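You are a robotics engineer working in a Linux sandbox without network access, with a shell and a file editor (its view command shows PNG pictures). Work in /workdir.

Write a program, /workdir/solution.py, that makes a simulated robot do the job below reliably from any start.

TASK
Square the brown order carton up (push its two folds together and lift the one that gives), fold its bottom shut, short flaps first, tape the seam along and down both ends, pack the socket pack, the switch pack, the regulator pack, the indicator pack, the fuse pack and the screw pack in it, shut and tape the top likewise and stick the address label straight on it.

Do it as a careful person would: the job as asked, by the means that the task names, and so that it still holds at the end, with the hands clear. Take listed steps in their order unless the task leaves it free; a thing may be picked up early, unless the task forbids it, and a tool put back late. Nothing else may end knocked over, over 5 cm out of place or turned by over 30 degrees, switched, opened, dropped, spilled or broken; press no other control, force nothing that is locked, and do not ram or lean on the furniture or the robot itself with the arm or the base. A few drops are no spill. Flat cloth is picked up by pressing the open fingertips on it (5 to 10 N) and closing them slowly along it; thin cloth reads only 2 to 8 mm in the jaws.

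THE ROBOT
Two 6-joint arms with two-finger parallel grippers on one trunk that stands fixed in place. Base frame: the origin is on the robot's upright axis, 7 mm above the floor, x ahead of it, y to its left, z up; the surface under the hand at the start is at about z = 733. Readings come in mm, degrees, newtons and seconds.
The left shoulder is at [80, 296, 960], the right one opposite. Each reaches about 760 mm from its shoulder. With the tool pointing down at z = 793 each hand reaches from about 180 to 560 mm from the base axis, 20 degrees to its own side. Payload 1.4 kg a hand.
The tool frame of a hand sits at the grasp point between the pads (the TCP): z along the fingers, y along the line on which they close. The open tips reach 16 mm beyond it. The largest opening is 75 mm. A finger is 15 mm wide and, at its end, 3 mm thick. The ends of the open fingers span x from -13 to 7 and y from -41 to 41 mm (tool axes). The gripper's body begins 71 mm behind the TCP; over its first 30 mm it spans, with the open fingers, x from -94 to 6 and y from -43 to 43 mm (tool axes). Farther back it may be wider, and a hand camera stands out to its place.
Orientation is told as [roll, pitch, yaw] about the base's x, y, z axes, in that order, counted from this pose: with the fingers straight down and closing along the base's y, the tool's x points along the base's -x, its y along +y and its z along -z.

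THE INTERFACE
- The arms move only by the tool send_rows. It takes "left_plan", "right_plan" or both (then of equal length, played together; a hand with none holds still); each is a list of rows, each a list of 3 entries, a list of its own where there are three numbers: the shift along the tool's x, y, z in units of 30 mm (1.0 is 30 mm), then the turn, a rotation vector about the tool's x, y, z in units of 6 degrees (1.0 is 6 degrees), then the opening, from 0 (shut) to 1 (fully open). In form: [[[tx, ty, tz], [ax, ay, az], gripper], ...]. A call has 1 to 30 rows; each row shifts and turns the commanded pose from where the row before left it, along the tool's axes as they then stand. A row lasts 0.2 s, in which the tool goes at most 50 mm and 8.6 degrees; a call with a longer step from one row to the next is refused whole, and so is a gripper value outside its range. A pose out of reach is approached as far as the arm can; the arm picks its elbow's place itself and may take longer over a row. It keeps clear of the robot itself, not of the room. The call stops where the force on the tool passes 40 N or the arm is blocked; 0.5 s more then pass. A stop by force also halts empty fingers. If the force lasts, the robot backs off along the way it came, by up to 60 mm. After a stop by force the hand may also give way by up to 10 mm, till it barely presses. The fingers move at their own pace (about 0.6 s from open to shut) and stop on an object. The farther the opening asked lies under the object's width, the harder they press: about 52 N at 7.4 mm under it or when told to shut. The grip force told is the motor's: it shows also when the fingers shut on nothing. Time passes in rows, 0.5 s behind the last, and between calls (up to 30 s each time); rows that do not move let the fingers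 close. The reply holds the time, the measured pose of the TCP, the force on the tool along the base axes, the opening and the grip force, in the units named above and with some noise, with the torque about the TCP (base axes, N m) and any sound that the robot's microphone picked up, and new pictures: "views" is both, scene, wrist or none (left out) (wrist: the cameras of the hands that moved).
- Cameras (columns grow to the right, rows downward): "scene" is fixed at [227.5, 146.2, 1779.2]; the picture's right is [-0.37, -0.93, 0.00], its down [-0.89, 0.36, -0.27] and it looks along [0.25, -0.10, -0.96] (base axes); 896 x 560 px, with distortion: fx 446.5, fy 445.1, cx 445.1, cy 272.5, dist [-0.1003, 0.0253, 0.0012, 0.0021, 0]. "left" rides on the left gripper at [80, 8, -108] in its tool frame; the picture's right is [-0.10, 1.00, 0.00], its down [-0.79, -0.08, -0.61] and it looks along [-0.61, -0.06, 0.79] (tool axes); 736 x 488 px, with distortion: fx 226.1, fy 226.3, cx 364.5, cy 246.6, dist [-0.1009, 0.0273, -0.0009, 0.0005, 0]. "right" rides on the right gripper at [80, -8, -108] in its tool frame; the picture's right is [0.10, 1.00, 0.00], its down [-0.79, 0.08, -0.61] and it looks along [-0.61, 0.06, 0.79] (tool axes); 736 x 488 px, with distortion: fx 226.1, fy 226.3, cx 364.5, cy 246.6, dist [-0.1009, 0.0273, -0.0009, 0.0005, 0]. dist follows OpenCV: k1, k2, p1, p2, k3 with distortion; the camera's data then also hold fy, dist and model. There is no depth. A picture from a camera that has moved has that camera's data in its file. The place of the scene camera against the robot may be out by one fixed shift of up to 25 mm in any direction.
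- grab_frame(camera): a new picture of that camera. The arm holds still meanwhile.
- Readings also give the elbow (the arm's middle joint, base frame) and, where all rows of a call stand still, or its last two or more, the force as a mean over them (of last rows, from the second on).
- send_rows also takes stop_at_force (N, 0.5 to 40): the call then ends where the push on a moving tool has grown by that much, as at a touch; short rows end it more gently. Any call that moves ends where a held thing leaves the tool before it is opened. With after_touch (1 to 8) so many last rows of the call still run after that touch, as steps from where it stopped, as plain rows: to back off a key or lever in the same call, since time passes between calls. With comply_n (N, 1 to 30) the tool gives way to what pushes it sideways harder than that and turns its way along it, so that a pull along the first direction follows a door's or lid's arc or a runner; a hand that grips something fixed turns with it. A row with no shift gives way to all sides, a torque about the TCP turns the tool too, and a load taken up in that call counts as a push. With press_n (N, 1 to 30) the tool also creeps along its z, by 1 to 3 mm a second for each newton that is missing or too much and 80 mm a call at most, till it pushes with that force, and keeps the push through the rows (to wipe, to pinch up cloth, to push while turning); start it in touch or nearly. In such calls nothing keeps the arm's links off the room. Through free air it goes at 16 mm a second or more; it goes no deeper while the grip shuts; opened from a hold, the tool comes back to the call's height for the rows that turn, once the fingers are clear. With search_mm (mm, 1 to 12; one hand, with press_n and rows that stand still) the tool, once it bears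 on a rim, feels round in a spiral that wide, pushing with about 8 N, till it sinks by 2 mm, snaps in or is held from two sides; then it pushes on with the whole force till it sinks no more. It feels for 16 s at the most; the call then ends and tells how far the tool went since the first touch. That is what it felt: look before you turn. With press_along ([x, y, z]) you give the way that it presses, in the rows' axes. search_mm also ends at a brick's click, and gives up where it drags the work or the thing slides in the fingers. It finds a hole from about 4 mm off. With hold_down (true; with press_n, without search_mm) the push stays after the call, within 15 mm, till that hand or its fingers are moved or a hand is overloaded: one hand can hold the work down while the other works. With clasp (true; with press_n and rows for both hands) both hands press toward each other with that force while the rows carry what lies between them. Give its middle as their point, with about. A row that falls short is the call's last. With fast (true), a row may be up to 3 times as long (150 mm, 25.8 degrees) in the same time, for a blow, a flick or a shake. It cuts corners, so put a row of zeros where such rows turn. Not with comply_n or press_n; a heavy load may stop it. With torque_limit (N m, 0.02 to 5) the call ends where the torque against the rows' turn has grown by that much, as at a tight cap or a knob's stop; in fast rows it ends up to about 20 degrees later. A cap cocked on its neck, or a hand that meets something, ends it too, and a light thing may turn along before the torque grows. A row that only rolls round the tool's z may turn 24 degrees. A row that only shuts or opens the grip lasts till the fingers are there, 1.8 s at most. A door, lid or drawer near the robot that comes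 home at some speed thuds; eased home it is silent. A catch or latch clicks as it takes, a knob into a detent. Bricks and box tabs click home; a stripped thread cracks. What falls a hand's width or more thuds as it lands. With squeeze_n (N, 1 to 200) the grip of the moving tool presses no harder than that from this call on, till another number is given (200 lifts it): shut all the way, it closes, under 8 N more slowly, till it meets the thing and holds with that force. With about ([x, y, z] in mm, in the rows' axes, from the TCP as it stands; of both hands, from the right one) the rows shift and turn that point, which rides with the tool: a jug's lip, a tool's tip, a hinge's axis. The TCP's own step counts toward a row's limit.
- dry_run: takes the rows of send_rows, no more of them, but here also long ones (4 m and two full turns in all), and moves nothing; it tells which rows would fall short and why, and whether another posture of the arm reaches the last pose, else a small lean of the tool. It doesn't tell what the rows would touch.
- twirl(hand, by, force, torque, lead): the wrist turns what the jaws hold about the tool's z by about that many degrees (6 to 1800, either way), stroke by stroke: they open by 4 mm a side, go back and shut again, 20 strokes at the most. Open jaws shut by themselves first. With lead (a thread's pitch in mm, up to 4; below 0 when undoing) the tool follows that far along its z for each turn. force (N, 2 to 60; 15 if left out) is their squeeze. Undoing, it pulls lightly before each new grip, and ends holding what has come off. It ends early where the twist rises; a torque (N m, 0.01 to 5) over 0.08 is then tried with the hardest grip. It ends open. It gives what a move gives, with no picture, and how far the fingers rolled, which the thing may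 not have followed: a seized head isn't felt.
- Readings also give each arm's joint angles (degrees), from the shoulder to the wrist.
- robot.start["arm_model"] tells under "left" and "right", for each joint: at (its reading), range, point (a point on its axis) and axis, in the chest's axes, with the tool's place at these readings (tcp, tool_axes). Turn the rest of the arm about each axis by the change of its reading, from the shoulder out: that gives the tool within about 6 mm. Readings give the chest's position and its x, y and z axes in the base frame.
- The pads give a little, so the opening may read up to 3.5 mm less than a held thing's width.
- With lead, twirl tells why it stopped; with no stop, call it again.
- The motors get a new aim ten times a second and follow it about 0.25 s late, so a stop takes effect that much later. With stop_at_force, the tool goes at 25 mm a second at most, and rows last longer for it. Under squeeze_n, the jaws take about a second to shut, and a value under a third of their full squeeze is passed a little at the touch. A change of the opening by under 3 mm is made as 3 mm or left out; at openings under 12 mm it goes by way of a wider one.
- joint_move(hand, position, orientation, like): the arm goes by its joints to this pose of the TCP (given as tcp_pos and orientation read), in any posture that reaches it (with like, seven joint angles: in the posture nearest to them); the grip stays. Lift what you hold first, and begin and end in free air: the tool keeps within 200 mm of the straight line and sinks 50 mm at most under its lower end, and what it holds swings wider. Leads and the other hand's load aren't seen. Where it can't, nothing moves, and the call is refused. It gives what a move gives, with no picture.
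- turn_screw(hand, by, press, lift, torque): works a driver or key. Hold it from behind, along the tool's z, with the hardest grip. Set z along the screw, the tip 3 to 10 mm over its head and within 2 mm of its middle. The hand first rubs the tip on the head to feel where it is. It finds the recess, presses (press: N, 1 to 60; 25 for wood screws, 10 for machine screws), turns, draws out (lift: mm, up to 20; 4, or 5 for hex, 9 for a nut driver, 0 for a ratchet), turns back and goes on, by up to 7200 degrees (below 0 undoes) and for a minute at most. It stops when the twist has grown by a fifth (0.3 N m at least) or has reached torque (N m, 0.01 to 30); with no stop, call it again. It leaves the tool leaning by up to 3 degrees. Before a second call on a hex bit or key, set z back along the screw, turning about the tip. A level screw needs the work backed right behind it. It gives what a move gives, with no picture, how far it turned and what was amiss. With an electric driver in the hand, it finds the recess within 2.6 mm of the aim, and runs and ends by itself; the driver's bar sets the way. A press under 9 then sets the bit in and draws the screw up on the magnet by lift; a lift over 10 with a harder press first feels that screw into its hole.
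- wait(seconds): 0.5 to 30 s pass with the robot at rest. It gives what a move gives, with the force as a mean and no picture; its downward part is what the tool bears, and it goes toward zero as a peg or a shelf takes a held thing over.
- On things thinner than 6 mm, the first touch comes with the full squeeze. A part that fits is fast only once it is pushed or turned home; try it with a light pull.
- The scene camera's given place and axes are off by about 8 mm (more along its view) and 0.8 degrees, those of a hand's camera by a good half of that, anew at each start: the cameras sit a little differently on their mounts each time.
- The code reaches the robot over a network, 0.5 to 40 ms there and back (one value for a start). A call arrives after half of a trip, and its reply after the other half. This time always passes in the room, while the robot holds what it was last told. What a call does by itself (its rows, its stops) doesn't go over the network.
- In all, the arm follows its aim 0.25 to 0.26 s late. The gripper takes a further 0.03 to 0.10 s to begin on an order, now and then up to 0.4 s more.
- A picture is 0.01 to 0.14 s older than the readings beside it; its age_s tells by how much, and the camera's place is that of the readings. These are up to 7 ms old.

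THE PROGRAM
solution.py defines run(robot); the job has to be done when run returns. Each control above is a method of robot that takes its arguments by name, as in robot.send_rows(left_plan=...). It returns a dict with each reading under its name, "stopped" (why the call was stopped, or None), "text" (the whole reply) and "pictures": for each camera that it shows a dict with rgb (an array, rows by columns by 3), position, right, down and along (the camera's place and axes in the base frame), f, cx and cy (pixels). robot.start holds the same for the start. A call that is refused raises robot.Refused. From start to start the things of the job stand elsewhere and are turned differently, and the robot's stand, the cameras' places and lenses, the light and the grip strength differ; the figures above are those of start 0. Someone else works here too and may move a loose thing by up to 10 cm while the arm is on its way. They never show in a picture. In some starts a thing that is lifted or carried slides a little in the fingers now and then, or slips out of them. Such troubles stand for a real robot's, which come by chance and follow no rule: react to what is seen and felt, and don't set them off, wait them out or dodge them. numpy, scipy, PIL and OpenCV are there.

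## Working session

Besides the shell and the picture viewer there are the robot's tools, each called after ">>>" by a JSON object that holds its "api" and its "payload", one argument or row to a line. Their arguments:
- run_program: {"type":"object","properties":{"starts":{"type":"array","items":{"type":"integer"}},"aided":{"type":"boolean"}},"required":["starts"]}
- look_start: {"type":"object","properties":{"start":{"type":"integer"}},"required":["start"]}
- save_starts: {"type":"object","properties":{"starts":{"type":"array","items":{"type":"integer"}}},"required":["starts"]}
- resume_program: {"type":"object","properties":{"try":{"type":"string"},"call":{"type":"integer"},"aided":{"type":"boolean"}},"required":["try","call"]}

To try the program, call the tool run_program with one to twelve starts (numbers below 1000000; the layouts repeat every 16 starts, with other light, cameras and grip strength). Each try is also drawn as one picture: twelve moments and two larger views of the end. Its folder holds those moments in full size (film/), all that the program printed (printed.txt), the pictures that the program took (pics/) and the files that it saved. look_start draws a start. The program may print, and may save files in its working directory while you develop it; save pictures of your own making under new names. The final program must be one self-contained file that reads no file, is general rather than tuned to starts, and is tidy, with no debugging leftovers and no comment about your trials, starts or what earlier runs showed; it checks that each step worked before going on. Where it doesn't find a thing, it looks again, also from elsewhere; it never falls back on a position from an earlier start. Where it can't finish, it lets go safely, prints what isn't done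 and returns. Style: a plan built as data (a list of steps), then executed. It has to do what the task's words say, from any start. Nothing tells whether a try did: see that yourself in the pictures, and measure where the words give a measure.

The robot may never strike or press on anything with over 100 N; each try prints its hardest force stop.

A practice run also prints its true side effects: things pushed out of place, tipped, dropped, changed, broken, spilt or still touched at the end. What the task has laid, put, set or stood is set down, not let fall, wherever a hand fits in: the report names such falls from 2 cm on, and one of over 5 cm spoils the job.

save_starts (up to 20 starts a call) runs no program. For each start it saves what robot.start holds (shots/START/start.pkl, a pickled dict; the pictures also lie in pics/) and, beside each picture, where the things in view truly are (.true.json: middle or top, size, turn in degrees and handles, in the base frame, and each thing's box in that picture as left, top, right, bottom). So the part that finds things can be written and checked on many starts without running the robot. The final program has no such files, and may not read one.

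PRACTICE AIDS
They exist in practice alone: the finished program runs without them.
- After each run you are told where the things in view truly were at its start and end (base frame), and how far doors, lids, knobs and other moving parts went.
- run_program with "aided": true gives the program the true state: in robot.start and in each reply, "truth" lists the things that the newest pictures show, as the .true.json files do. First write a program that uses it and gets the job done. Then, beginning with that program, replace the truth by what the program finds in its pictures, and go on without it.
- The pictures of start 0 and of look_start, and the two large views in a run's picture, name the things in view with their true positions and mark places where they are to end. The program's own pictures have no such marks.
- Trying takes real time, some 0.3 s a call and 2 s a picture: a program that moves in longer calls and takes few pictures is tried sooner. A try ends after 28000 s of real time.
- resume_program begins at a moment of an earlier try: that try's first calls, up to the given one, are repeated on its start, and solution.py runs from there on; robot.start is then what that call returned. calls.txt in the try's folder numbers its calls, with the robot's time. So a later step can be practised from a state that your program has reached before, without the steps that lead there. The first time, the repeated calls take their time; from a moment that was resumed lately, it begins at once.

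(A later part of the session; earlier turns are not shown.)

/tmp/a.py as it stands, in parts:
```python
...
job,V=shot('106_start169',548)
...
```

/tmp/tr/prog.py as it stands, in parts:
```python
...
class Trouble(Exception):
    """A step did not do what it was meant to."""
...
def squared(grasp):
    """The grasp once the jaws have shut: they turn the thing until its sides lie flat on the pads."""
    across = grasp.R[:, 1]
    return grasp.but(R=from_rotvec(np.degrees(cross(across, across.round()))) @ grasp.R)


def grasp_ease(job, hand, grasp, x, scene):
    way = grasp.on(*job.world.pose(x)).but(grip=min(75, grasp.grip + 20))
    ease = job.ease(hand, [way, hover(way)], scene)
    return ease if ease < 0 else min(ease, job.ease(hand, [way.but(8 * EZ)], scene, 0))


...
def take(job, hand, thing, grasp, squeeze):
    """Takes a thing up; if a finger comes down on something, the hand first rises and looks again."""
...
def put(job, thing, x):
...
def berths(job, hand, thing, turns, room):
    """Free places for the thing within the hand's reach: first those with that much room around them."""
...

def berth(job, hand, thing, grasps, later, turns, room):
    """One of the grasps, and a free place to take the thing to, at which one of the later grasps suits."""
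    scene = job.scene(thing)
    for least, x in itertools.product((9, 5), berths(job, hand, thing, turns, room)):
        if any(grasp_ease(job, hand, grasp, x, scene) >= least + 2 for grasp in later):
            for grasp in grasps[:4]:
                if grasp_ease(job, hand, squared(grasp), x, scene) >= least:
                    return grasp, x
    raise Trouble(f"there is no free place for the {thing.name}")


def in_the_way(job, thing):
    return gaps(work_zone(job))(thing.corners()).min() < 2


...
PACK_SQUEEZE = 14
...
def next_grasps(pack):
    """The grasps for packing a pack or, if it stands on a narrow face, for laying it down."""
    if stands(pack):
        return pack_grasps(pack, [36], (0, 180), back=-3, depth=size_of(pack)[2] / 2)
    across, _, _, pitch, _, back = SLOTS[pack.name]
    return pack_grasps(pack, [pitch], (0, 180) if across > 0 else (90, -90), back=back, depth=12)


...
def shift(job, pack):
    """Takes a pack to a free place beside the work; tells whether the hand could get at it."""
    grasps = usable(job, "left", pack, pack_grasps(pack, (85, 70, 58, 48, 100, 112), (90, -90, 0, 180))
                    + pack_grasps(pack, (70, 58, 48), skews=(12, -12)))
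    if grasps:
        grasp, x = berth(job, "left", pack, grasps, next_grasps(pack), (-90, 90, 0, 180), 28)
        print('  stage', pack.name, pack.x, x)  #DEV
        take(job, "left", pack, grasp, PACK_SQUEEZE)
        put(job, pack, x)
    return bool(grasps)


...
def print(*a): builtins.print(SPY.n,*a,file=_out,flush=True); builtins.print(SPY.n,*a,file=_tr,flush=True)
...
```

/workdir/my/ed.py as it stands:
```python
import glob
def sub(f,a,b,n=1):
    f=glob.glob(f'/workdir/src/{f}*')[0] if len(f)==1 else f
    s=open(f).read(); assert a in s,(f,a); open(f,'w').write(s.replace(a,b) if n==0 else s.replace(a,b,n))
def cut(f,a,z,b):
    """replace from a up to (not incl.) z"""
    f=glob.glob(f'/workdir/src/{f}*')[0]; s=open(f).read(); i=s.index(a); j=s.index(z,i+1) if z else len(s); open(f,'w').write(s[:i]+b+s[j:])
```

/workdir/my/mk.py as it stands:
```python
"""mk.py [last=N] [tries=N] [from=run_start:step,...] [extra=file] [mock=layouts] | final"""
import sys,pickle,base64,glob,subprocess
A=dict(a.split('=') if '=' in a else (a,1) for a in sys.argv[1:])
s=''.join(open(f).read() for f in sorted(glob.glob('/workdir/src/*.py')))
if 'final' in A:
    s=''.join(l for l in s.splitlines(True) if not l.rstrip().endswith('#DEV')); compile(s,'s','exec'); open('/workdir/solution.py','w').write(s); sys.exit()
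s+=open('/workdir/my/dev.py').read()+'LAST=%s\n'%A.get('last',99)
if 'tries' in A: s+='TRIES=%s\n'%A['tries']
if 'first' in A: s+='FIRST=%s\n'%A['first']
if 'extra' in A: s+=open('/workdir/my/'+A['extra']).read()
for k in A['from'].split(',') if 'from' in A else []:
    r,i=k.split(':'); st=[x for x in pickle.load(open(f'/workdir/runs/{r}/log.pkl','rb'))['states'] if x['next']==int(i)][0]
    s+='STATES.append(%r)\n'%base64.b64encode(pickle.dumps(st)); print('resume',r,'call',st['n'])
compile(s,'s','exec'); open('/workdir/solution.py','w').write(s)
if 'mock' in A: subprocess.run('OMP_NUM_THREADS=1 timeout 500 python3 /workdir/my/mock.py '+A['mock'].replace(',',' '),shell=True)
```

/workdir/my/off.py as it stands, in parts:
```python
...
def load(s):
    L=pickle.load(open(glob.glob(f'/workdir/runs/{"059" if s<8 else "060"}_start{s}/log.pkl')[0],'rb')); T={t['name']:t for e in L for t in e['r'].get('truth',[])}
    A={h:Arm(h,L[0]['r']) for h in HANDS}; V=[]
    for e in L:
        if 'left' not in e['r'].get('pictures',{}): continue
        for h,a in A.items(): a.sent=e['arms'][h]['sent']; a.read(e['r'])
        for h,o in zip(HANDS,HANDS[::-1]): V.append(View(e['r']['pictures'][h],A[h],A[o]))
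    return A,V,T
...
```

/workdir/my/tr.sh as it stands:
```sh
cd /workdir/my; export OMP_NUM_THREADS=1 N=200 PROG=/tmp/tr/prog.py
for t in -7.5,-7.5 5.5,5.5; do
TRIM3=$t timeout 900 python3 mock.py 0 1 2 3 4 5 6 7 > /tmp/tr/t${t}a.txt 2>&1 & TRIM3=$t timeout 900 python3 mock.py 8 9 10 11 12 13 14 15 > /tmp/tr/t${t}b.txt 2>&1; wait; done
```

```bash
cd /workdir && python3 - <<'E'
import sys; sys.path.insert(0,'my')
from ed import *
cut('f','def berth(job','def in_the_way','''def removals(job, hand, thing, grasps, later, turns, room):
    """Pairs of one of the grasps and a free place to take the thing to, at which one of the later grasps suits."""
    scene = job.scene(thing)
    for least, x in itertools.product((9, 5), berths(job, hand, thing, turns, room)):
        if grasps and any(grasp_ease(job, hand, grasp, x, scene) >= least + 2 for grasp in later):
            yield from ((grasp, x) for grasp in grasps[:4] if grasp_ease(job, hand, squared(grasp), x, scene) >= least)


def berth(job, hand, thing, *terms):
    for removal in removals(job, hand, thing, *terms):
        return removal
    raise Trouble(f"there is no free place for the {thing.name}")


''')
sub('f','''    if grasps:
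        grasp, x = berth(job, "left", pack, grasps, next_grasps(pack), (-90, 90, 0, 180), 28)
        print('  stage', pack.name, pack.x, x)  #DEV
        take(job, "left", pack, grasp, PACK_SQUEEZE)
        put(job, pack, x)
    return bool(grasps)''','''    for grasp, x in removals(job, "left", pack, grasps, next_grasps(pack), (-90, 90, 0, 180), 28):
        print('  stage', pack.name, pack.x, x)  #DEV
        take(job, "left", pack, grasp, PACK_SQUEEZE)
        put(job, pack, x)
        return True
    return False''')
sub('f','tells whether the hand could get at it."""','tells whether the hand could do that."""')
E
cat src/*.py my/dev.py > /tmp/tr/prog.py; cd my; export OMP_NUM_THREADS=1 N=200 PROG=/tmp/tr/prog.py
(TRIM3=-7.5,0 timeout 500 python3 mock.py 10 > /tmp/t1.txt 2>&1 & (TRIM3=-7.5,0 timeout 250 python3 mock.py 14; TRIM3=5.5,0 timeout 250 python3 mock.py 14) > /tmp/t2.txt 2>&1; wait); cat /tmp/t1.txt /tmp/t2.txt | cut -c1-150
```

```text
--- layout 10
1   park [428 -378 228]
4   draw screw pack [701 337 59]
4   draw fuse pack [694 122 -18]
4   draw fuse pack [618 201 -18]
4   draw fuse pack [518 247 -18]
4   draw fuse pack [453 273 -18]
4   draw fuse pack [455 303 -18]
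4   draw fuse pack [429 318 -18]
4   draw fuse pack [400 324 -18]
4 bring the packs within reach: the fuse pack is out of reach
4 FAILED
end == end t260 real 4
--- layout 14
1   park [381 -368 252]
4   draw screw pack [743 440 49]
4   draw screw pack [645 391 49]
9   !route left -2 (0, 2, 4, 1) [16, 16] [193 188 1134]
15   !near r4-carton -15 r7-carton -14 r9-carton -14
15   !near l20-carton -3
17   !near l20-carton -7
18   !near l20-carton -8
23   !route right -4 (0, 3, 12, 1) [16, 16] [186 -202 1134]
25   !near l5-carton -2
end == end t1266 real 25
--- layout 14
1   park [381 -368 252]
4   draw screw pack [743 440 49]
4   draw screw pack [661 367 49]
15   !near r4-carton -15 r7-carton -14 r9-carton -14
15   !near l20-carton -3
17   !near l20-carton -7
18   !near l20-carton -8
23   !route right -4 (0, 3, 12, 1) [16, 16] [186 -202 1134]
25   !near l5-carton -2
end == end t1266 real 25
```

```bash
cd /workdir && python3 - <<'E'
import pickle,glob,re,collections
import numpy as np
P=pickle.load(open('/workdir/my/trims.pkl','rb')); D=collections.defaultdict(list)
for p in P: D[(p[0] if isinstance(p[0],int) else int(re.findall(r'\d+',str(p[0]))[-1]))%16].append([round(float(t[3]),1) for t in p[1]])
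for k in sorted(D): print(k,D[k])
E
```

```text
0 [[1.2, -1.9], [-1.6, 4.7], [0.6, -2.0], [4.5, -6.8], [1.9, 2.0], [2.3, -1.7], [0.9, -0.4], [1.5, 1.9]]
1 [[4.4, 2.0], [3.1, 0.1]]
2 [[1.4, 2.0], [4.4, -7.1]]
3 [[0.6, -3.9], [1.5, 1.9]]
4 [[2.2, -1.8], [0.5, -3.9], [-1.7, 4.6], [1.2, -1.6], [4.2, -0.5]]
5 [[1.9, 2.1], [-1.7, 4.7]]
6 [[1.5, 1.1], [1.4, 1.9], [-1.5, -0.3]]
7 [[3.7, -0.7], [4.5, 2.1], [1.4, 2.0], [-1.5, -0.3], [0.7, -2.1]]
8 [[0.6, -3.9], [-1.7, 4.6], [1.3, 1.9], [4.4, -7.1], [-1.4, -0.2], [0.5, -3.9]]
9 [[1.2, -1.7], [1.7, 1.2], [0.5, -3.9], [2.2, -7.3], [3.2, 0.1], [3.1, -0.0], [2.3, -1.8]]
10 [[0.9, -4.0], [0.6, -2.1], [0.7, -2.1], [0.6, -3.9], [1.6, 1.1], [0.7, -2.1], [2.2, -7.2], [2.3, -1.8], [2.3, -7.2]]
11 [[2.9, -0.2], [2.3, -1.7], [0.8, -3.9], [2.3, -1.7], [4.0, -0.6]]
12 [[1.8, 1.9], [0.8, -4.0], [1.2, -1.8], [4.5, 2.2], [1.9, 2.0], [1.6, 0.9], [-1.5, -0.2], [0.6, -2.1], [1.2, -1.8]]
13 [[2.2, -7.2], [0.9, -0.7], [-1.5, -0.2], [4.1, -0.6], [1.7, 1.2]]
15 [[2.3, -7.2], [1.2, -0.2], [4.4, -7.1]]
```

```bash
cd /workdir && cp -r src my/old/src111 && sed -i 's/for t in .*; do/for t in 2.2,-7.2 4.4,-7.1 -1.7,4.7 4.5,2.1; do/' my/tr.sh && rm /tmp/tr/t*.txt; cat src/*.py my/dev.py > /tmp/tr/prog.py; (nohup bash my/tr.sh >/dev/null 2>&1 &) ; python3 my/mk.py; grep -n "TRIES" solution.py
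```

```text
2315:    return attempt(job, title, act) or any(attempt(job, title, let_go, act) for _ in range(TRIES - 1))
2318:TRIES = 6
```

>>> {"api": "run_program", "payload": {
  "starts": [169,176,177,178,179,180,181,182,183,184,185,186],
  "aided": true
}}

```text
start 169: the program ran to its end; ended at 1403 s after 597 calls; force stops 0; side effects: none; picture: runs/111_start169/film.png
truly, at the start (base frame, mm): brown order carton middle [393.0, 2.0, 735.0], turned -93.0 degrees; socket pack middle [305.0, 208.0, 755.0], turned -88.0 degrees; brown order carton inside top [346.0, 5.0, 811.0], turned -93.0 degrees; switch pack middle [317.0, 401.0, 755.0], turned 124.0 degrees; regulator pack middle [598.0, 79.0, 754.0], turned 57.0 degrees; indicator pack middle [490.0, 281.0, 747.0], turned 145.0 degrees; fuse pack middle [420.0, 174.0, 749.0], turned -61.0 degrees; screw pack middle [608.0, 161.0, 748.0], turned -24.0 degrees; address label middle [438.0, -506.0, 808.0], turned -93.0 degrees; brown order carton back bottom flap middle [293.0, -142.0, 744.0], turned to 0.0 degrees (shut 90.0, open 0.0); brown order carton left wall middle [395.0, 37.0, 741.0], turned to 2.0 degrees (shut 90.0, open 0.0); brown order carton left bottom flap middle [308.0, 42.0, 741.0], turned to 0.0 degrees (shut 90.0, open 0.0); brown order carton front bottom flap middle [302.0, 7.0, 735.0], turned to 0.0 degrees (shut 90.0, open 0.0); brown order carton left top flap middle [482.0, 32.0, 741.0], turned to 0.0 degrees (shut 90.0, open 0.0); brown order carton back wall middle [384.0, -148.0, 744.0], turned to 178.0 degrees (shut 90.0, open 0.0); brown order carton front top flap middle [484.0, -3.0, 735.0], turned to 0.0 degrees (shut 90.0, open 0.0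)
truly, at the end (base frame, mm): brown order carton middle [484.0, 2.0, 788.0], turned -95.0 degrees; address label middle [434.0, 9.0, 843.0], turned -5.0 degrees; red tape gun middle [376.0, -352.0, 762.0], turned -3.0 degrees; label feeder middle [464.0, -508.0, 770.0], turned -93.0 degrees; brown order carton left top flap middle [416.0, 79.0, 836.0], turned to 91.1 degrees (shut 90.0, open 0.0); brown order carton left wall middle [417.0, 117.0, 788.0], turned to 87.4 degrees (shut 90.0, open 0.0); brown order carton right top flap middle [399.0, -68.0, 836.0], turned to 92.1 degrees (shut 90.0, open 0.0); brown order carton right wall middle [397.0, -106.0, 788.0], turned to 87.4 degrees (shut 90.0, open 0.0); brown order carton back top flap middle [369.0, 6.0, 841.0], turned to 90.2 degrees (shut 90.0, open 0.0); brown order carton front top flap middle [446.0, 5.0, 841.0], turned to 90.0 degrees (shut 90.0, open 0.0); brown order carton back wall middle [331.0, 9.0, 788.0], turned to 92.6 degrees (shut 90.0, open 0.0)
truly, parts that move: brown order carton back bottom flap turns from 90 (shut) to 0 (open) degrees: 0 at the start, 0 to 90.4 on the way, 90 at the end; brown order carton left wall turns from 90 (shut) to 0 (open) degrees: 2 at the start, 2 to 135 on the way, 87.4 at the end; brown order carton left bottom flap turns from 90 (shut) to 0 (open) degrees: 0 at the start, 0 to 152 on the way, 89.7 at the end; brown order carton front bottom flap turns from 90 (shut) to 0 (open) degrees: 0 at the start, 0 to 90.4 on the way, 90 at the end; brown order carton left top flap turns from 90 (shut) to 0 (open) degrees: 0 at the start, -1.5 to 150.6 on the way, 91.1 at the end; brown order carton back wall turns from 90 (shut) to 0 (open) degrees: 178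 at the start, 45 to 178 on the way, 92.6 at the end; brown order carton front top flap turns from 90 (shut) to 0 (open) degrees: 0 at the start, 0 to 90.4 on the way, 90 at the end; brown order carton back top flap turns from 90 (shut) to 0 (open) degrees: 0 at the start, 0 to 90.4 on the way, 90.2 at the end

start 176: the program ran to its end; ended at 1511 s after 664 calls; force stops 0; side effects: none; picture: runs/111_start176/film.png
truly, at the start (base frame, mm): brown order carton middle [371.0, 14.0, 735.0], turned -99.0 degrees; socket pack middle [683.0, 281.0, 755.0], turned 1.0 degrees; brown order carton inside top [325.0, 21.0, 811.0], turned -99.0 degrees; switch pack middle [332.0, 279.0, 755.0], turned -162.0 degrees; regulator pack middle [335.0, 189.0, 754.0], turned -93.0 degrees; indicator pack middle [407.0, 377.0, 747.0], turned -108.0 degrees; fuse pack middle [540.0, 165.0, 749.0], turned 12.0 degrees; screw pack middle [500.0, 303.0, 748.0], turned -99.0 degrees; address label middle [388.0, -503.0, 808.0], turned -93.0 degrees; brown order carton front bottom flap middle [281.0, 28.0, 735.0], turned to 0.0 degrees (shut 90.0, open 0.0); brown order carton back bottom flap middle [258.0, -120.0, 744.0], turned to 0.0 degrees (shut 90.0, open 0.0); brown order carton left bottom flap middle [290.0, 62.0, 741.0], turned to 0.0 degrees (shut 90.0, open 0.0); brown order carton back wall middle [348.0, -134.0, 744.0], turned to 178.0 degrees (shut 90.0, open 0.0); brown order carton left wall middle [376.0, 48.0, 741.0], turned to 2.0 degrees (shut 90.0, open 0.0); brown order carton front top flap middle [461.0, -1.0, 735.0], turned to 0.0 degrees (shut 90.0, open 0.0); brown order carton back top flap middle [438.0, -149.0, 744.0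], turned to 0.0 degrees (shut 90.0, open 0.0)
truly, at the end (base frame, mm): brown order carton middle [496.0, -5.0, 788.0], turned -96.0 degrees; address label middle [444.0, 4.0, 843.0], turned -6.0 degrees; red tape gun middle [442.0, -311.0, 762.0], turned -18.0 degrees; label feeder middle [414.0, -505.0, 770.0], turned -93.0 degrees; brown order carton left top flap middle [429.0, 73.0, 837.0], turned to 90.1 degrees (shut 90.0, open 0.0); brown order carton left wall middle [432.0, 112.0, 788.0], turned to 87.4 degrees (shut 90.0, open 0.0); brown order carton right top flap middle [410.0, -73.0, 837.0], turned to 91.0 degrees (shut 90.0, open 0.0); brown order carton right wall middle [407.0, -111.0, 788.0], turned to 87.4 degrees (shut 90.0, open 0.0); brown order carton back top flap middle [381.0, 1.0, 841.0], turned to 90.2 degrees (shut 90.0, open 0.0); brown order carton front top flap middle [458.0, -1.0, 841.0], turned to 90.2 degrees (shut 90.0, open 0.0); brown order carton back wall middle [343.0, 6.0, 788.0], turned to 92.6 degrees (shut 90.0, open 0.0)
truly, parts that move: brown order carton front bottom flap turns from 90 (shut) to 0 (open) degrees: 0 at the start, 0 to 90.3 on the way, 90 at the end; brown order carton back bottom flap turns from 90 (shut) to 0 (open) degrees: 0 at the start, 0 to 90.4 on the way, 90 at the end; brown order carton left bottom flap turns from 90 (shut) to 0 (open) degrees: 0 at the start, 0 to 148.4 on the way, 89.7 at the end; brown order carton back wall turns from 90 (shut) to 0 (open) degrees: 178 at the start, 45 to 178 on the way, 92.6 at the end; brown order carton left wall turns from 90 (shut) to 0 (open) degrees: 2 at the start, 2 to 135 on the way, 87.4 at the end; brown order carton front top flap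 turns from 90 (shut) to 0 (open) degrees: 0 at the start, 0 to 90.3 on the way, 90.2 at the end; brown order carton back top flap turns from 90 (shut) to 0 (open) degrees: 0 at the start, 0 to 90.3 on the way, 90.2 at the end; brown order carton left top flap turns from 90 (shut) to 0 (open) degrees: 0 at the start, -1.5 to 148.8 on the way, 90.1 at the end

start 177: the program ran to its end; ended at 1452 s after 628 calls; force stops 0; side effects: none; picture: runs/111_start177/film.png
truly, at the start (base frame, mm): brown order carton middle [482.0, 87.0, 745.0], turned -107.0 degrees; socket pack middle [334.0, 183.0, 765.0], turned -130.0 degrees; brown order carton inside top [437.0, 101.0, 822.0], turned -107.0 degrees; switch pack middle [494.0, 296.0, 765.0], turned -165.0 degrees; regulator pack middle [672.0, 69.0, 764.0], turned 118.0 degrees; indicator pack middle [610.0, 266.0, 757.0], turned -176.0 degrees; fuse pack middle [698.0, 334.0, 759.0], turned 173.0 degrees; screw pack middle [688.0, -26.0, 758.0], turned -125.0 degrees; address label middle [605.0, -518.0, 818.0], turned -98.0 degrees; brown order carton right bottom flap middle [344.0, -64.0, 747.0], turned to -0.0 degrees (shut 90.0, open 0.0); brown order carton back bottom flap middle [350.0, -29.0, 754.0], turned to 0.0 degrees (shut 90.0, open 0.0); brown order carton back wall middle [438.0, -56.0, 754.0], turned to 178.0 degrees (shut 90.0, open 0.0); brown order carton left bottom flap middle [408.0, 146.0, 751.0], turned to 0.0 degrees (shut 90.0, open 0.0); brown order carton front bottom flap middle [394.0, 114.0, 745.0], turned to 0.0 degrees (shut 90.0, open 0.0); brown order carton back top flap middle [525.0, -83.0, 754.0], turned to 0.0 degrees (shut 90.0, open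 0.0); brown order carton left wall middle [492.0, 121.0, 751.0], turned to 2.0 degrees (shut 90.0, open 0.0)
truly, at the end (base frame, mm): brown order carton middle [505.0, 5.0, 798.0], turned -89.0 degrees; indicator pack middle [393.0, -57.0, 764.0], turned -1.0 degrees; address label middle [455.0, 5.0, 853.0], turned 1.0 degrees; red tape gun middle [485.0, -353.0, 772.0], turned 1.0 degrees; brown order carton right top flap middle [429.0, -73.0, 846.0], turned to 91.6 degrees (shut 90.0, open 0.0); brown order carton right wall middle [431.0, -111.0, 798.0], turned to 87.4 degrees (shut 90.0, open 0.0); brown order carton left top flap middle [428.0, 74.0, 846.0], turned to 91.4 degrees (shut 90.0, open 0.0); brown order carton left wall middle [426.0, 112.0, 798.0], turned to 87.4 degrees (shut 90.0, open 0.0); label feeder middle [631.0, -522.0, 781.0], turned -98.0 degrees; brown order carton back top flap middle [390.0, -4.0, 851.0], turned to 90.2 degrees (shut 90.0, open 0.0); brown order carton front top flap middle [467.0, 5.0, 851.0], turned to 90.3 degrees (shut 90.0, open 0.0); brown order carton back wall middle [352.0, -4.0, 798.0], turned to 92.6 degrees (shut 90.0, open 0.0)
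truly, parts that move: brown order carton right bottom flap turns from 90 (shut) to 0 (open) degrees: -0 at the start, -0 to 154.6 on the way, 89.7 at the end; brown order carton back bottom flap turns from 90 (shut) to 0 (open) degrees: 0 at the start, 0 to 90.4 on the way, 90 at the end; brown order carton back wall turns from 90 (shut) to 0 (open) degrees: 178 at the start, 45 to 178 on the way, 92.6 at the end; brown order carton left bottom flap turns from 90 (shut) to 0 (open) degrees: 0 at the start, 0 to 148.8 on the way, 89.7 at the end; brown order carton front bottom flap turns from 90 (shut) to 0 (open) degrees: 0 at the start, 0 to 90.3 on the way, 90 at the end; brown order carton back top flap turns from 90 (shut) to 0 (open) degrees: 0 at the start, 0 to 90.4 on the way, 90.2 at the end; brown order carton left wall turns from 90 (shut) to 0 (open) degrees: 2 at the start, 2 to 135 on the way, 87.4 at the end; brown order carton right wall turns from 90 (shut) to 0 (open) degrees: 2 at the start, 2 to 90.7 on the way, 87.4 at the end

start 178: the program ran to its end; ended at 1373 s after 580 calls; force stops 0; side effects: none; picture: runs/111_start178/film.png
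truly, at the start (base frame, mm): brown order carton middle [424.0, 123.0, 752.0], turned -97.0 degrees; socket pack middle [487.0, 476.0, 772.0], turned 13.0 degrees; brown order carton inside top [378.0, 129.0, 828.0], turned -97.0 degrees; switch pack middle [324.0, 330.0, 772.0], turned -52.0 degrees; regulator pack middle [586.0, 477.0, 771.0], turned 158.0 degrees; indicator pack middle [660.0, 334.0, 764.0], turned 102.0 degrees; fuse pack middle [452.0, 341.0, 766.0], turned -84.0 degrees; screw pack middle [613.0, 162.0, 765.0], turned -1.0 degrees; address label middle [439.0, -387.0, 825.0], turned -97.0 degrees; brown order carton back bottom flap middle [316.0, -15.0, 761.0], turned to 0.0 degrees (shut 90.0, open 0.0); brown order carton back wall middle [407.0, -26.0, 761.0], turned to 178.0 degrees (shut 90.0, open 0.0); brown order carton front bottom flap middle [334.0, 134.0, 752.0], turned to 0.0 degrees (shut 90.0, open 0.0); brown order carton left bottom flap middle [342.0, 168.0, 758.0], turned to 0.0 degrees (shut 90.0, open 0.0); brown order carton left wall middle [429.0, 158.0, 758.0], turned to 2.0 degrees (shut 90.0, open 0.0); brown order carton back top flap middle [497.0, -37.0, 761.0], turned to 0.0 degrees (shut 90.0, open 0.0); red tape gun middle [386.0, -230.0, 779.0], turned -7.0 degrees
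truly, at the end (base frame, mm): brown order carton middle [509.0, 2.0, 805.0], turned -92.0 degrees; address label middle [458.0, 7.0, 860.0], turned -1.0 degrees; label feeder middle [464.0, -390.0, 787.0], turned -97.0 degrees; red tape gun middle [388.0, -226.0, 779.0], turned -6.0 degrees; brown order carton left top flap middle [436.0, 75.0, 853.0], turned to 90.9 degrees (shut 90.0, open 0.0); brown order carton left wall middle [436.0, 113.0, 805.0], turned to 87.4 degrees (shut 90.0, open 0.0); brown order carton right top flap middle [429.0, -72.0, 852.0], turned to 92.6 degrees (shut 90.0, open 0.0); brown order carton right wall middle [429.0, -111.0, 805.0], turned to 87.4 degrees (shut 90.0, open 0.0); brown order carton back top flap middle [394.0, -1.0, 858.0], turned to 90.2 degrees (shut 90.0, open 0.0); brown order carton front top flap middle [471.0, 3.0, 858.0], turned to 90.2 degrees (shut 90.0, open 0.0); brown order carton back wall middle [356.0, 0.0, 805.0], turned to 92.6 degrees (shut 90.0, open 0.0)
truly, parts that move: brown order carton back bottom flap turns from 90 (shut) to 0 (open) degrees: 0 at the start, 0 to 90.4 on the way, 90 at the end; brown order carton back wall turns from 90 (shut) to 0 (open) degrees: 178 at the start, 45 to 178 on the way, 92.6 at the end; brown order carton front bottom flap turns from 90 (shut) to 0 (open) degrees: 0 at the start, 0 to 90.4 on the way, 90 at the end; brown order carton left bottom flap turns from 90 (shut) to 0 (open) degrees: 0 at the start, 0 to 155.8 on the way, 89.7 at the end; brown order carton left wall turns from 90 (shut) to 0 (open) degrees: 2 at the start, 2 to 135 on the way, 87.4 at the end; brown order carton back top flap turns from 90 (shut) to 0 (open) degrees: 0 at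 the start, 0 to 90.4 on the way, 90.2 at the end; brown order carton left top flap turns from 90 (shut) to 0 (open) degrees: 0 at the start, -1 to 150.2 on the way, 90.9 at the end; brown order carton front top flap turns from 90 (shut) to 0 (open) degrees: 0 at the start, 0 to 90.4 on the way, 90.2 at the end

start 179: the program ran to its end; ended at 1360 s after 579 calls; force stops 0; side effects: none; picture: runs/111_start179/film.png
truly, at the start (base frame, mm): brown order carton middle [412.0, 3.0, 742.0], turned -114.0 degrees; socket pack middle [319.0, 279.0, 762.0], turned 144.0 degrees; brown order carton inside top [369.0, 22.0, 818.0], turned -114.0 degrees; switch pack middle [273.0, 141.0, 762.0], turned 161.0 degrees; regulator pack middle [410.0, 267.0, 761.0], turned -109.0 degrees; indicator pack middle [453.0, 406.0, 754.0], turned -92.0 degrees; fuse pack middle [268.0, 378.0, 756.0], turned 94.0 degrees; screw pack middle [555.0, 176.0, 755.0], turned -34.0 degrees; address label middle [387.0, -479.0, 815.0], turned -94.0 degrees; brown order carton back bottom flap middle [268.0, -97.0, 751.0], turned to 0.0 degrees (shut 90.0, open 0.0); brown order carton back wall middle [351.0, -134.0, 751.0], turned to 178.0 degrees (shut 90.0, open 0.0); brown order carton front bottom flap middle [329.0, 40.0, 742.0], turned to 0.0 degrees (shut 90.0, open 0.0); brown order carton left bottom flap middle [346.0, 70.0, 748.0], turned to 0.0 degrees (shut 90.0, open 0.0); brown order carton left wall middle [426.0, 35.0, 748.0], turned to 2.0 degrees (shut 90.0, open 0.0); brown order carton back top flap middle [435.0, -171.0, 751.0], turned to 0.0 degrees (shut 90.0, open 0.0); brown order carton front top flap middle [496.0, -34.0,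 742.0], turned to 0.0 degrees (shut 90.0, open 0.0)
truly, at the end (base frame, mm): brown order carton middle [488.0, -7.0, 795.0], turned -98.0 degrees; address label middle [439.0, 6.0, 850.0], turned -9.0 degrees; label feeder middle [413.0, -481.0, 777.0], turned -94.0 degrees; red tape gun middle [495.0, -340.0, 769.0], turned -2.0 degrees; brown order carton right top flap middle [400.0, -72.0, 843.0], turned to 91.7 degrees (shut 90.0, open 0.0); brown order carton right wall middle [396.0, -110.0, 795.0], turned to 87.4 degrees (shut 90.0, open 0.0); brown order carton left top flap middle [423.0, 73.0, 844.0], turned to 90.1 degrees (shut 90.0, open 0.0); brown order carton left wall middle [427.0, 111.0, 795.0], turned to 87.4 degrees (shut 90.0, open 0.0); brown order carton front top flap middle [450.0, -2.0, 848.0], turned to 90.3 degrees (shut 90.0, open 0.0); brown order carton back top flap middle [373.0, 2.0, 848.0], turned to 90.2 degrees (shut 90.0, open 0.0); brown order carton back wall middle [335.0, 8.0, 795.0], turned to 92.6 degrees (shut 90.0, open 0.0)
truly, parts that move: brown order carton back bottom flap turns from 90 (shut) to 0 (open) degrees: 0 at the start, 0 to 90.4 on the way, 90 at the end; brown order carton back wall turns from 90 (shut) to 0 (open) degrees: 178 at the start, 45 to 178 on the way, 92.6 at the end; brown order carton front bottom flap turns from 90 (shut) to 0 (open) degrees: 0 at the start, 0 to 90.3 on the way, 90 at the end; brown order carton left bottom flap turns from 90 (shut) to 0 (open) degrees: 0 at the start, 0 to 149.9 on the way, 89.7 at the end; brown order carton left wall turns from 90 (shut) to 0 (open) degrees: 2 at the start, 2 to 135 on the way, 87.4 at the end; brown order carton back top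 flap turns from 90 (shut) to 0 (open) degrees: 0 at the start, -0.3 to 90.4 on the way, 90.2 at the end; brown order carton front top flap turns from 90 (shut) to 0 (open) degrees: 0 at the start, 0 to 90.3 on the way, 90.3 at the end; brown order carton left top flap turns from 90 (shut) to 0 (open) degrees: 0 at the start, -1.5 to 148.9 on the way, 90.1 at the end

start 180: the program ran to its end; ended at 1357 s after 566 calls; force stops 0; side effects: none; picture: runs/111_start180/film.png
truly, at the start (base frame, mm): socket pack middle [414.0, 599.0, 770.0], turned -114.0 degrees; brown order carton inside top [517.0, 253.0, 827.0], turned -163.0 degrees; switch pack middle [410.0, 461.0, 770.0], turned -144.0 degrees; regulator pack middle [407.0, 361.0, 769.0], turned -30.0 degrees; indicator pack middle [584.0, 443.0, 762.0], turned -123.0 degrees; fuse pack middle [288.0, 394.0, 764.0], turned 74.0 degrees; screw pack middle [615.0, 565.0, 763.0], turned 155.0 degrees; address label middle [543.0, -354.0, 823.0], turned -100.0 degrees; brown order carton right top flap middle [378.0, 71.0, 753.0], turned to -0.0 degrees (shut 90.0, open 0.0); brown order carton back top flap middle [413.0, 77.0, 759.0], turned to 0.0 degrees (shut 90.0, open 0.0); brown order carton back bottom flap middle [360.0, 253.0, 759.0], turned to 0.0 degrees (shut 90.0, open 0.0); brown order carton right bottom flap middle [328.0, 239.0, 753.0], turned to -0.0 degrees (shut 90.0, open 0.0); brown order carton right wall middle [353.0, 155.0, 753.0], turned to 2.0 degrees (shut 90.0, open 0.0); brown order carton back wall middle [386.0, 165.0, 759.0], turned to 178.0 degrees (shut 90.0, open 0.0); brown order carton front bottom flap middle [504.0, 295.0, 750.0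], turned to 0.0 degrees (shut 90.0, open 0.0); brown order carton left bottom flap middle [539.0, 302.0, 756.0], turned to 0.0 degrees (shut 90.0, open 0.0)
truly, at the end (base frame, mm): brown order carton middle [489.0, 74.0, 803.0], turned -97.0 degrees; address label middle [438.0, 80.0, 858.0], turned -7.0 degrees; brown order carton left top flap middle [422.0, 152.0, 852.0], turned to 91.0 degrees (shut 90.0, open 0.0); brown order carton left wall middle [425.0, 190.0, 803.0], turned to 87.4 degrees (shut 90.0, open 0.0); label feeder middle [569.0, -358.0, 786.0], turned -100.0 degrees; brown order carton back top flap middle [374.0, 81.0, 856.0], turned to 90.2 degrees (shut 90.0, open 0.0); brown order carton front top flap middle [451.0, 78.0, 856.0], turned to 90.3 degrees (shut 90.0, open 0.0); brown order carton back wall middle [336.0, 85.0, 803.0], turned to 92.6 degrees (shut 90.0, open 0.0); red tape gun middle [517.0, -147.0, 777.0], turned 4.0 degrees; brown order carton right top flap middle [402.0, 6.0, 851.0], turned to 92.0 degrees (shut 90.0, open 0.0); brown order carton right wall middle [399.0, -32.0, 803.0], turned to 87.4 degrees (shut 90.0, open 0.0)
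truly, parts that move: brown order carton right top flap turns from 90 (shut) to 0 (open) degrees: -0 at the start, -0 to 151.8 on the way, 92 at the end; brown order carton back top flap turns from 90 (shut) to 0 (open) degrees: 0 at the start, 0 to 90.4 on the way, 90.2 at the end; brown order carton back bottom flap turns from 90 (shut) to 0 (open) degrees: 0 at the start, 0 to 90.4 on the way, 90 at the end; brown order carton right bottom flap turns from 90 (shut) to 0 (open) degrees: -0 at the start, -0 to 152.8 on the way, 89.7 at the end; brown order carton right wall turns from 90 (shut) to 0 (open) degrees: 2 at the start, 2 to 91.9 on the way, 87.4 at the end; brown order carton back wall turns from 90 (shut) to 0 (open) degrees: 178 at the start, 45 to 178 on the way, 92.6 at the end; brown order carton front bottom flap turns from 90 (shut) to 0 (open) degrees: 0 at the start, 0 to 90.4 on the way, 90 at the end; brown order carton left bottom flap turns from 90 (shut) to 0 (open) degrees: 0 at the start, 0 to 152.2 on the way, 89.7 at the end

start 181: the program ran to its end; ended at 1450 s after 614 calls; force stops 0; side effects: none; picture: runs/111_start181/film.png
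truly, at the start (base frame, mm): brown order carton middle [426.0, 162.0, 750.0], turned -88.0 degrees; socket pack middle [473.0, 557.0, 770.0], turned 34.0 degrees; switch pack middle [337.0, 404.0, 770.0], turned -160.0 degrees; regulator pack middle [625.0, 460.0, 769.0], turned 81.0 degrees; indicator pack middle [448.0, 366.0, 762.0], turned -151.0 degrees; fuse pack middle [607.0, 355.0, 764.0], turned 84.0 degrees; screw pack middle [641.0, 280.0, 763.0], turned 57.0 degrees; address label middle [515.0, -336.0, 823.0], turned -105.0 degrees; brown order carton back bottom flap middle [339.0, 10.0, 759.0], turned to 0.0 degrees (shut 90.0, open 0.0); brown order carton left bottom flap middle [338.0, 195.0, 756.0], turned to 0.0 degrees (shut 90.0, open 0.0); brown order carton front bottom flap middle [335.0, 160.0, 750.0], turned to 0.0 degrees (shut 90.0, open 0.0); brown order carton back wall middle [430.0, 13.0, 759.0], turned to 178.0 degrees (shut 90.0, open 0.0); brown order carton left wall middle [425.0, 198.0, 756.0], turned to 2.0 degrees (shut 90.0, open 0.0); brown order carton back top flap middle [522.0, 15.0, 759.0], turned to 0.0 degrees (shut 90.0, open 0.0); brown order carton left top flap middle [513.0, 200.0, 756.0], turned to 0.0 degrees (shut 90.0, open 0.0); brown order carton front top flap middle [518.0, 165.0, 750.0], turned to 0.0 degrees (shut 90.0, open 0.0)
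truly, at the end (base frame, mm): brown order carton middle [486.0, 42.0, 803.0], turned -95.0 degrees; address label middle [436.0, 45.0, 858.0], turned -6.0 degrees; brown order carton left top flap middle [417.0, 119.0, 852.0], turned to 90.7 degrees (shut 90.0, open 0.0); brown order carton left wall middle [419.0, 157.0, 803.0], turned to 87.4 degrees (shut 90.0, open 0.0); label feeder middle [541.0, -343.0, 785.0], turned -105.0 degrees; brown order carton back top flap middle [371.0, 46.0, 856.0], turned to 90.3 degrees (shut 90.0, open 0.0); brown order carton front top flap middle [448.0, 45.0, 856.0], turned to 90.1 degrees (shut 90.0, open 0.0); brown order carton back wall middle [333.0, 49.0, 803.0], turned to 92.6 degrees (shut 90.0, open 0.0); brown order carton right wall middle [400.0, -66.0, 803.0], turned to 87.4 degrees (shut 90.0, open 0.0); brown order carton right top flap middle [402.0, -28.0, 850.0], turned to 93.4 degrees (shut 90.0, open 0.0); red tape gun middle [594.0, -126.0, 777.0], turned 14.0 degrees
truly, parts that move: brown order carton back bottom flap turns from 90 (shut) to 0 (open) degrees: 0 at the start, 0 to 90.4 on the way, 90 at the end; brown order carton left bottom flap turns from 90 (shut) to 0 (open) degrees: 0 at the start, 0 to 150.5 on the way, 89.7 at the end; brown order carton front bottom flap turns from 90 (shut) to 0 (open) degrees: 0 at the start, 0 to 90.4 on the way, 90 at the end; brown order carton back wall turns from 90 (shut) to 0 (open) degrees: 178 at the start, 45 to 178 on the way, 92.6 at the end; brown order carton left wall turns from 90 (shut) to 0 (open) degrees: 2 at the start, 2 to 135 on the way, 87.4 at the end; brown order carton back top flap turns from 90 (shut) to 0 (open) degrees: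 0 at the start, 0 to 90.4 on the way, 90.3 at the end; brown order carton left top flap turns from 90 (shut) to 0 (open) degrees: 0 at the start, -1.5 to 149.8 on the way, 90.7 at the end; brown order carton front top flap turns from 90 (shut) to 0 (open) degrees: 0 at the start, -0.4 to 90.3 on the way, 90.1 at the end

start 182: the program ran to its end; ended at 1449 s after 623 calls; force stops 0; side effects: none; picture: runs/111_start182/film.png
truly, at the start (base frame, mm): brown order carton middle [427.0, 55.0, 744.0], turned -86.0 degrees; socket pack middle [499.0, 358.0, 765.0], turned -110.0 degrees; brown order carton inside top [380.0, 51.0, 821.0], turned -86.0 degrees; switch pack middle [389.0, 435.0, 765.0], turned -139.0 degrees; regulator pack middle [399.0, 272.0, 764.0], turned 33.0 degrees; indicator pack middle [494.0, 244.0, 757.0], turned -35.0 degrees; fuse pack middle [601.0, 265.0, 759.0], turned 12.0 degrees; screw pack middle [277.0, 410.0, 758.0], turned -1.0 degrees; address label middle [443.0, -443.0, 818.0], turned -88.0 degrees; brown order carton front bottom flap middle [336.0, 48.0, 744.0], turned to 0.0 degrees (shut 90.0, open 0.0); brown order carton left bottom flap middle [338.0, 84.0, 751.0], turned to 0.0 degrees (shut 90.0, open 0.0); brown order carton back bottom flap middle [346.0, -101.0, 753.0], turned to 0.0 degrees (shut 90.0, open 0.0); brown order carton right bottom flap middle [353.0, -136.0, 747.0], turned to -0.0 degrees (shut 90.0, open 0.0); brown order carton left wall middle [425.0, 90.0, 751.0], turned to 2.0 degrees (shut 90.0, open 0.0); brown order carton back wall middle [437.0, -95.0, 753.0], turned to 178.0 degrees (shut 90.0, open 0.0); brown order carton left top flap middle [512.0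, 96.0, 751.0], turned to 0.0 degrees (shut 90.0, open 0.0)
truly, at the end (base frame, mm): brown order carton middle [487.0, -2.0, 797.0], turned -97.0 degrees; address label middle [436.0, 5.0, 852.0], turned -6.0 degrees; label feeder middle [469.0, -442.0, 780.0], turned -88.0 degrees; red tape gun middle [410.0, -271.0, 772.0], turned 3.0 degrees; brown order carton left top flap middle [420.0, 76.0, 847.0], turned to 90.1 degrees (shut 90.0, open 0.0); brown order carton left wall middle [422.0, 114.0, 798.0], turned to 87.4 degrees (shut 90.0, open 0.0); brown order carton right top flap middle [400.0, -70.0, 846.0], turned to 90.6 degrees (shut 90.0, open 0.0); brown order carton right wall middle [397.0, -108.0, 798.0], turned to 87.4 degrees (shut 90.0, open 0.0); brown order carton back top flap middle [371.0, 4.0, 851.0], turned to 90.2 degrees (shut 90.0, open 0.0); brown order carton front top flap middle [449.0, 2.0, 850.0], turned to 90.3 degrees (shut 90.0, open 0.0); brown order carton back wall middle [333.0, 8.0, 798.0], turned to 92.6 degrees (shut 90.0, open 0.0)
truly, parts that move: brown order carton front bottom flap turns from 90 (shut) to 0 (open) degrees: 0 at the start, -0.1 to 90.4 on the way, 90 at the end; brown order carton left bottom flap turns from 90 (shut) to 0 (open) degrees: 0 at the start, 0 to 151.7 on the way, 89.7 at the end; brown order carton back bottom flap turns from 90 (shut) to 0 (open) degrees: 0 at the start, -0.1 to 90.4 on the way, 90 at the end; brown order carton right bottom flap turns from 90 (shut) to 0 (open) degrees: -0 at the start, -0 to 151.5 on the way, 89.7 at the end; brown order carton left wall turns from 90 (shut) to 0 (open) degrees: 2 at the start, 2 to 135 on the way, 87.4 at the end; brown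 order carton back wall turns from 90 (shut) to 0 (open) degrees: 178 at the start, 45 to 178 on the way, 92.6 at the end; brown order carton left top flap turns from 90 (shut) to 0 (open) degrees: 0 at the start, -1.2 to 148.9 on the way, 90.1 at the end; brown order carton right top flap turns from 90 (shut) to 0 (open) degrees: -0 at the start, -0 to 149.6 on the way, 90.6 at the end

start 183: the program ran to its end; ended at 1459 s after 611 calls; force stops 0; side effects: none; picture: runs/111_start183/film.png
truly, at the start (base frame, mm): brown order carton middle [314.0, 146.0, 734.0], turned -55.0 degrees; socket pack middle [158.0, 512.0, 754.0], turned -73.0 degrees; brown order carton inside top [276.0, 119.0, 811.0], turned -55.0 degrees; switch pack middle [406.0, 405.0, 754.0], turned -135.0 degrees; regulator pack middle [310.0, 585.0, 753.0], turned 178.0 degrees; indicator pack middle [225.0, 329.0, 746.0], turned -134.0 degrees; fuse pack middle [532.0, 191.0, 748.0], turned 92.0 degrees; screw pack middle [502.0, 482.0, 747.0], turned 4.0 degrees; address label middle [589.0, -313.0, 808.0], turned -112.0 degrees; brown order carton back bottom flap middle [327.0, -29.0, 743.0], turned to 0.0 degrees (shut 90.0, open 0.0); brown order carton front bottom flap middle [240.0, 93.0, 734.0], turned to 0.0 degrees (shut 90.0, open 0.0); brown order carton left bottom flap middle [222.0, 124.0, 741.0], turned to 0.0 degrees (shut 90.0, open 0.0); brown order carton back wall middle [401.0, 24.0, 743.0], turned to 178.0 degrees (shut 90.0, open 0.0); brown order carton left wall middle [294.0, 175.0, 741.0], turned to 2.0 degrees (shut 90.0, open 0.0); brown order carton left top flap middle [365.0, 225.0, 741.0], turned to 0.0 degrees (shut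 90.0, open 0.0); brown order carton back top flap middle [475.0, 77.0, 743.0], turned to 0.0 degrees (shut 90.0, open 0.0)
truly, at the end (base frame, mm): brown order carton middle [487.0, 114.0, 787.0], turned -97.0 degrees; address label middle [436.0, 119.0, 843.0], turned -7.0 degrees; brown order carton left top flap middle [421.0, 192.0, 835.0], turned to 93.0 degrees (shut 90.0, open 0.0); brown order carton left wall middle [423.0, 230.0, 787.0], turned to 87.4 degrees (shut 90.0, open 0.0); brown order carton back top flap middle [372.0, 120.0, 840.0], turned to 90.2 degrees (shut 90.0, open 0.0); brown order carton front top flap middle [449.0, 118.0, 840.0], turned to 90.2 degrees (shut 90.0, open 0.0); brown order carton back wall middle [334.0, 125.0, 787.0], turned to 92.6 degrees (shut 90.0, open 0.0); label feeder middle [613.0, -323.0, 770.0], turned -112.0 degrees; brown order carton right top flap middle [401.0, 46.0, 836.0], turned to 90.5 degrees (shut 90.0, open 0.0); red tape gun middle [498.0, -118.0, 761.0], turned 6.0 degrees; carton leaflet middle [727.0, 180.0, 865.0], turned -82.0 degrees; brown order carton right wall middle [398.0, 8.0, 787.0], turned to 87.4 degrees (shut 90.0, open 0.0)
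truly, parts that move: brown order carton back bottom flap turns from 90 (shut) to 0 (open) degrees: 0 at the start, 0 to 90.4 on the way, 90 at the end; brown order carton front bottom flap turns from 90 (shut) to 0 (open) degrees: 0 at the start, 0 to 90.4 on the way, 90 at the end; brown order carton left bottom flap turns from 90 (shut) to 0 (open) degrees: 0 at the start, 0 to 152.6 on the way, 89.7 at the end; brown order carton back wall turns from 90 (shut) to 0 (open) degrees: 178 at the start, 45 to 178 on the way, 92.6 at the end; brown order carton left wall turns from 90 (shut) to 0 (open) degrees: 2 at the start, 2 to 135 on the way, 87.4 at the end; brown order carton left top flap turns from 90 (shut) to 0 (open) degrees: 0 at the start, -1.5 to 153.4 on the way, 93 at the end; brown order carton back top flap turns from 90 (shut) to 0 (open) degrees: 0 at the start, 0 to 90.4 on the way, 90.2 at the end; brown order carton front top flap turns from 90 (shut) to 0 (open) degrees: 0 at the start, 0 to 90.4 on the way, 90.2 at the end

start 184: the program ran to its end; ended at 1371 s after 583 calls; force stops 0; side effects: none; picture: runs/111_start184/film.png
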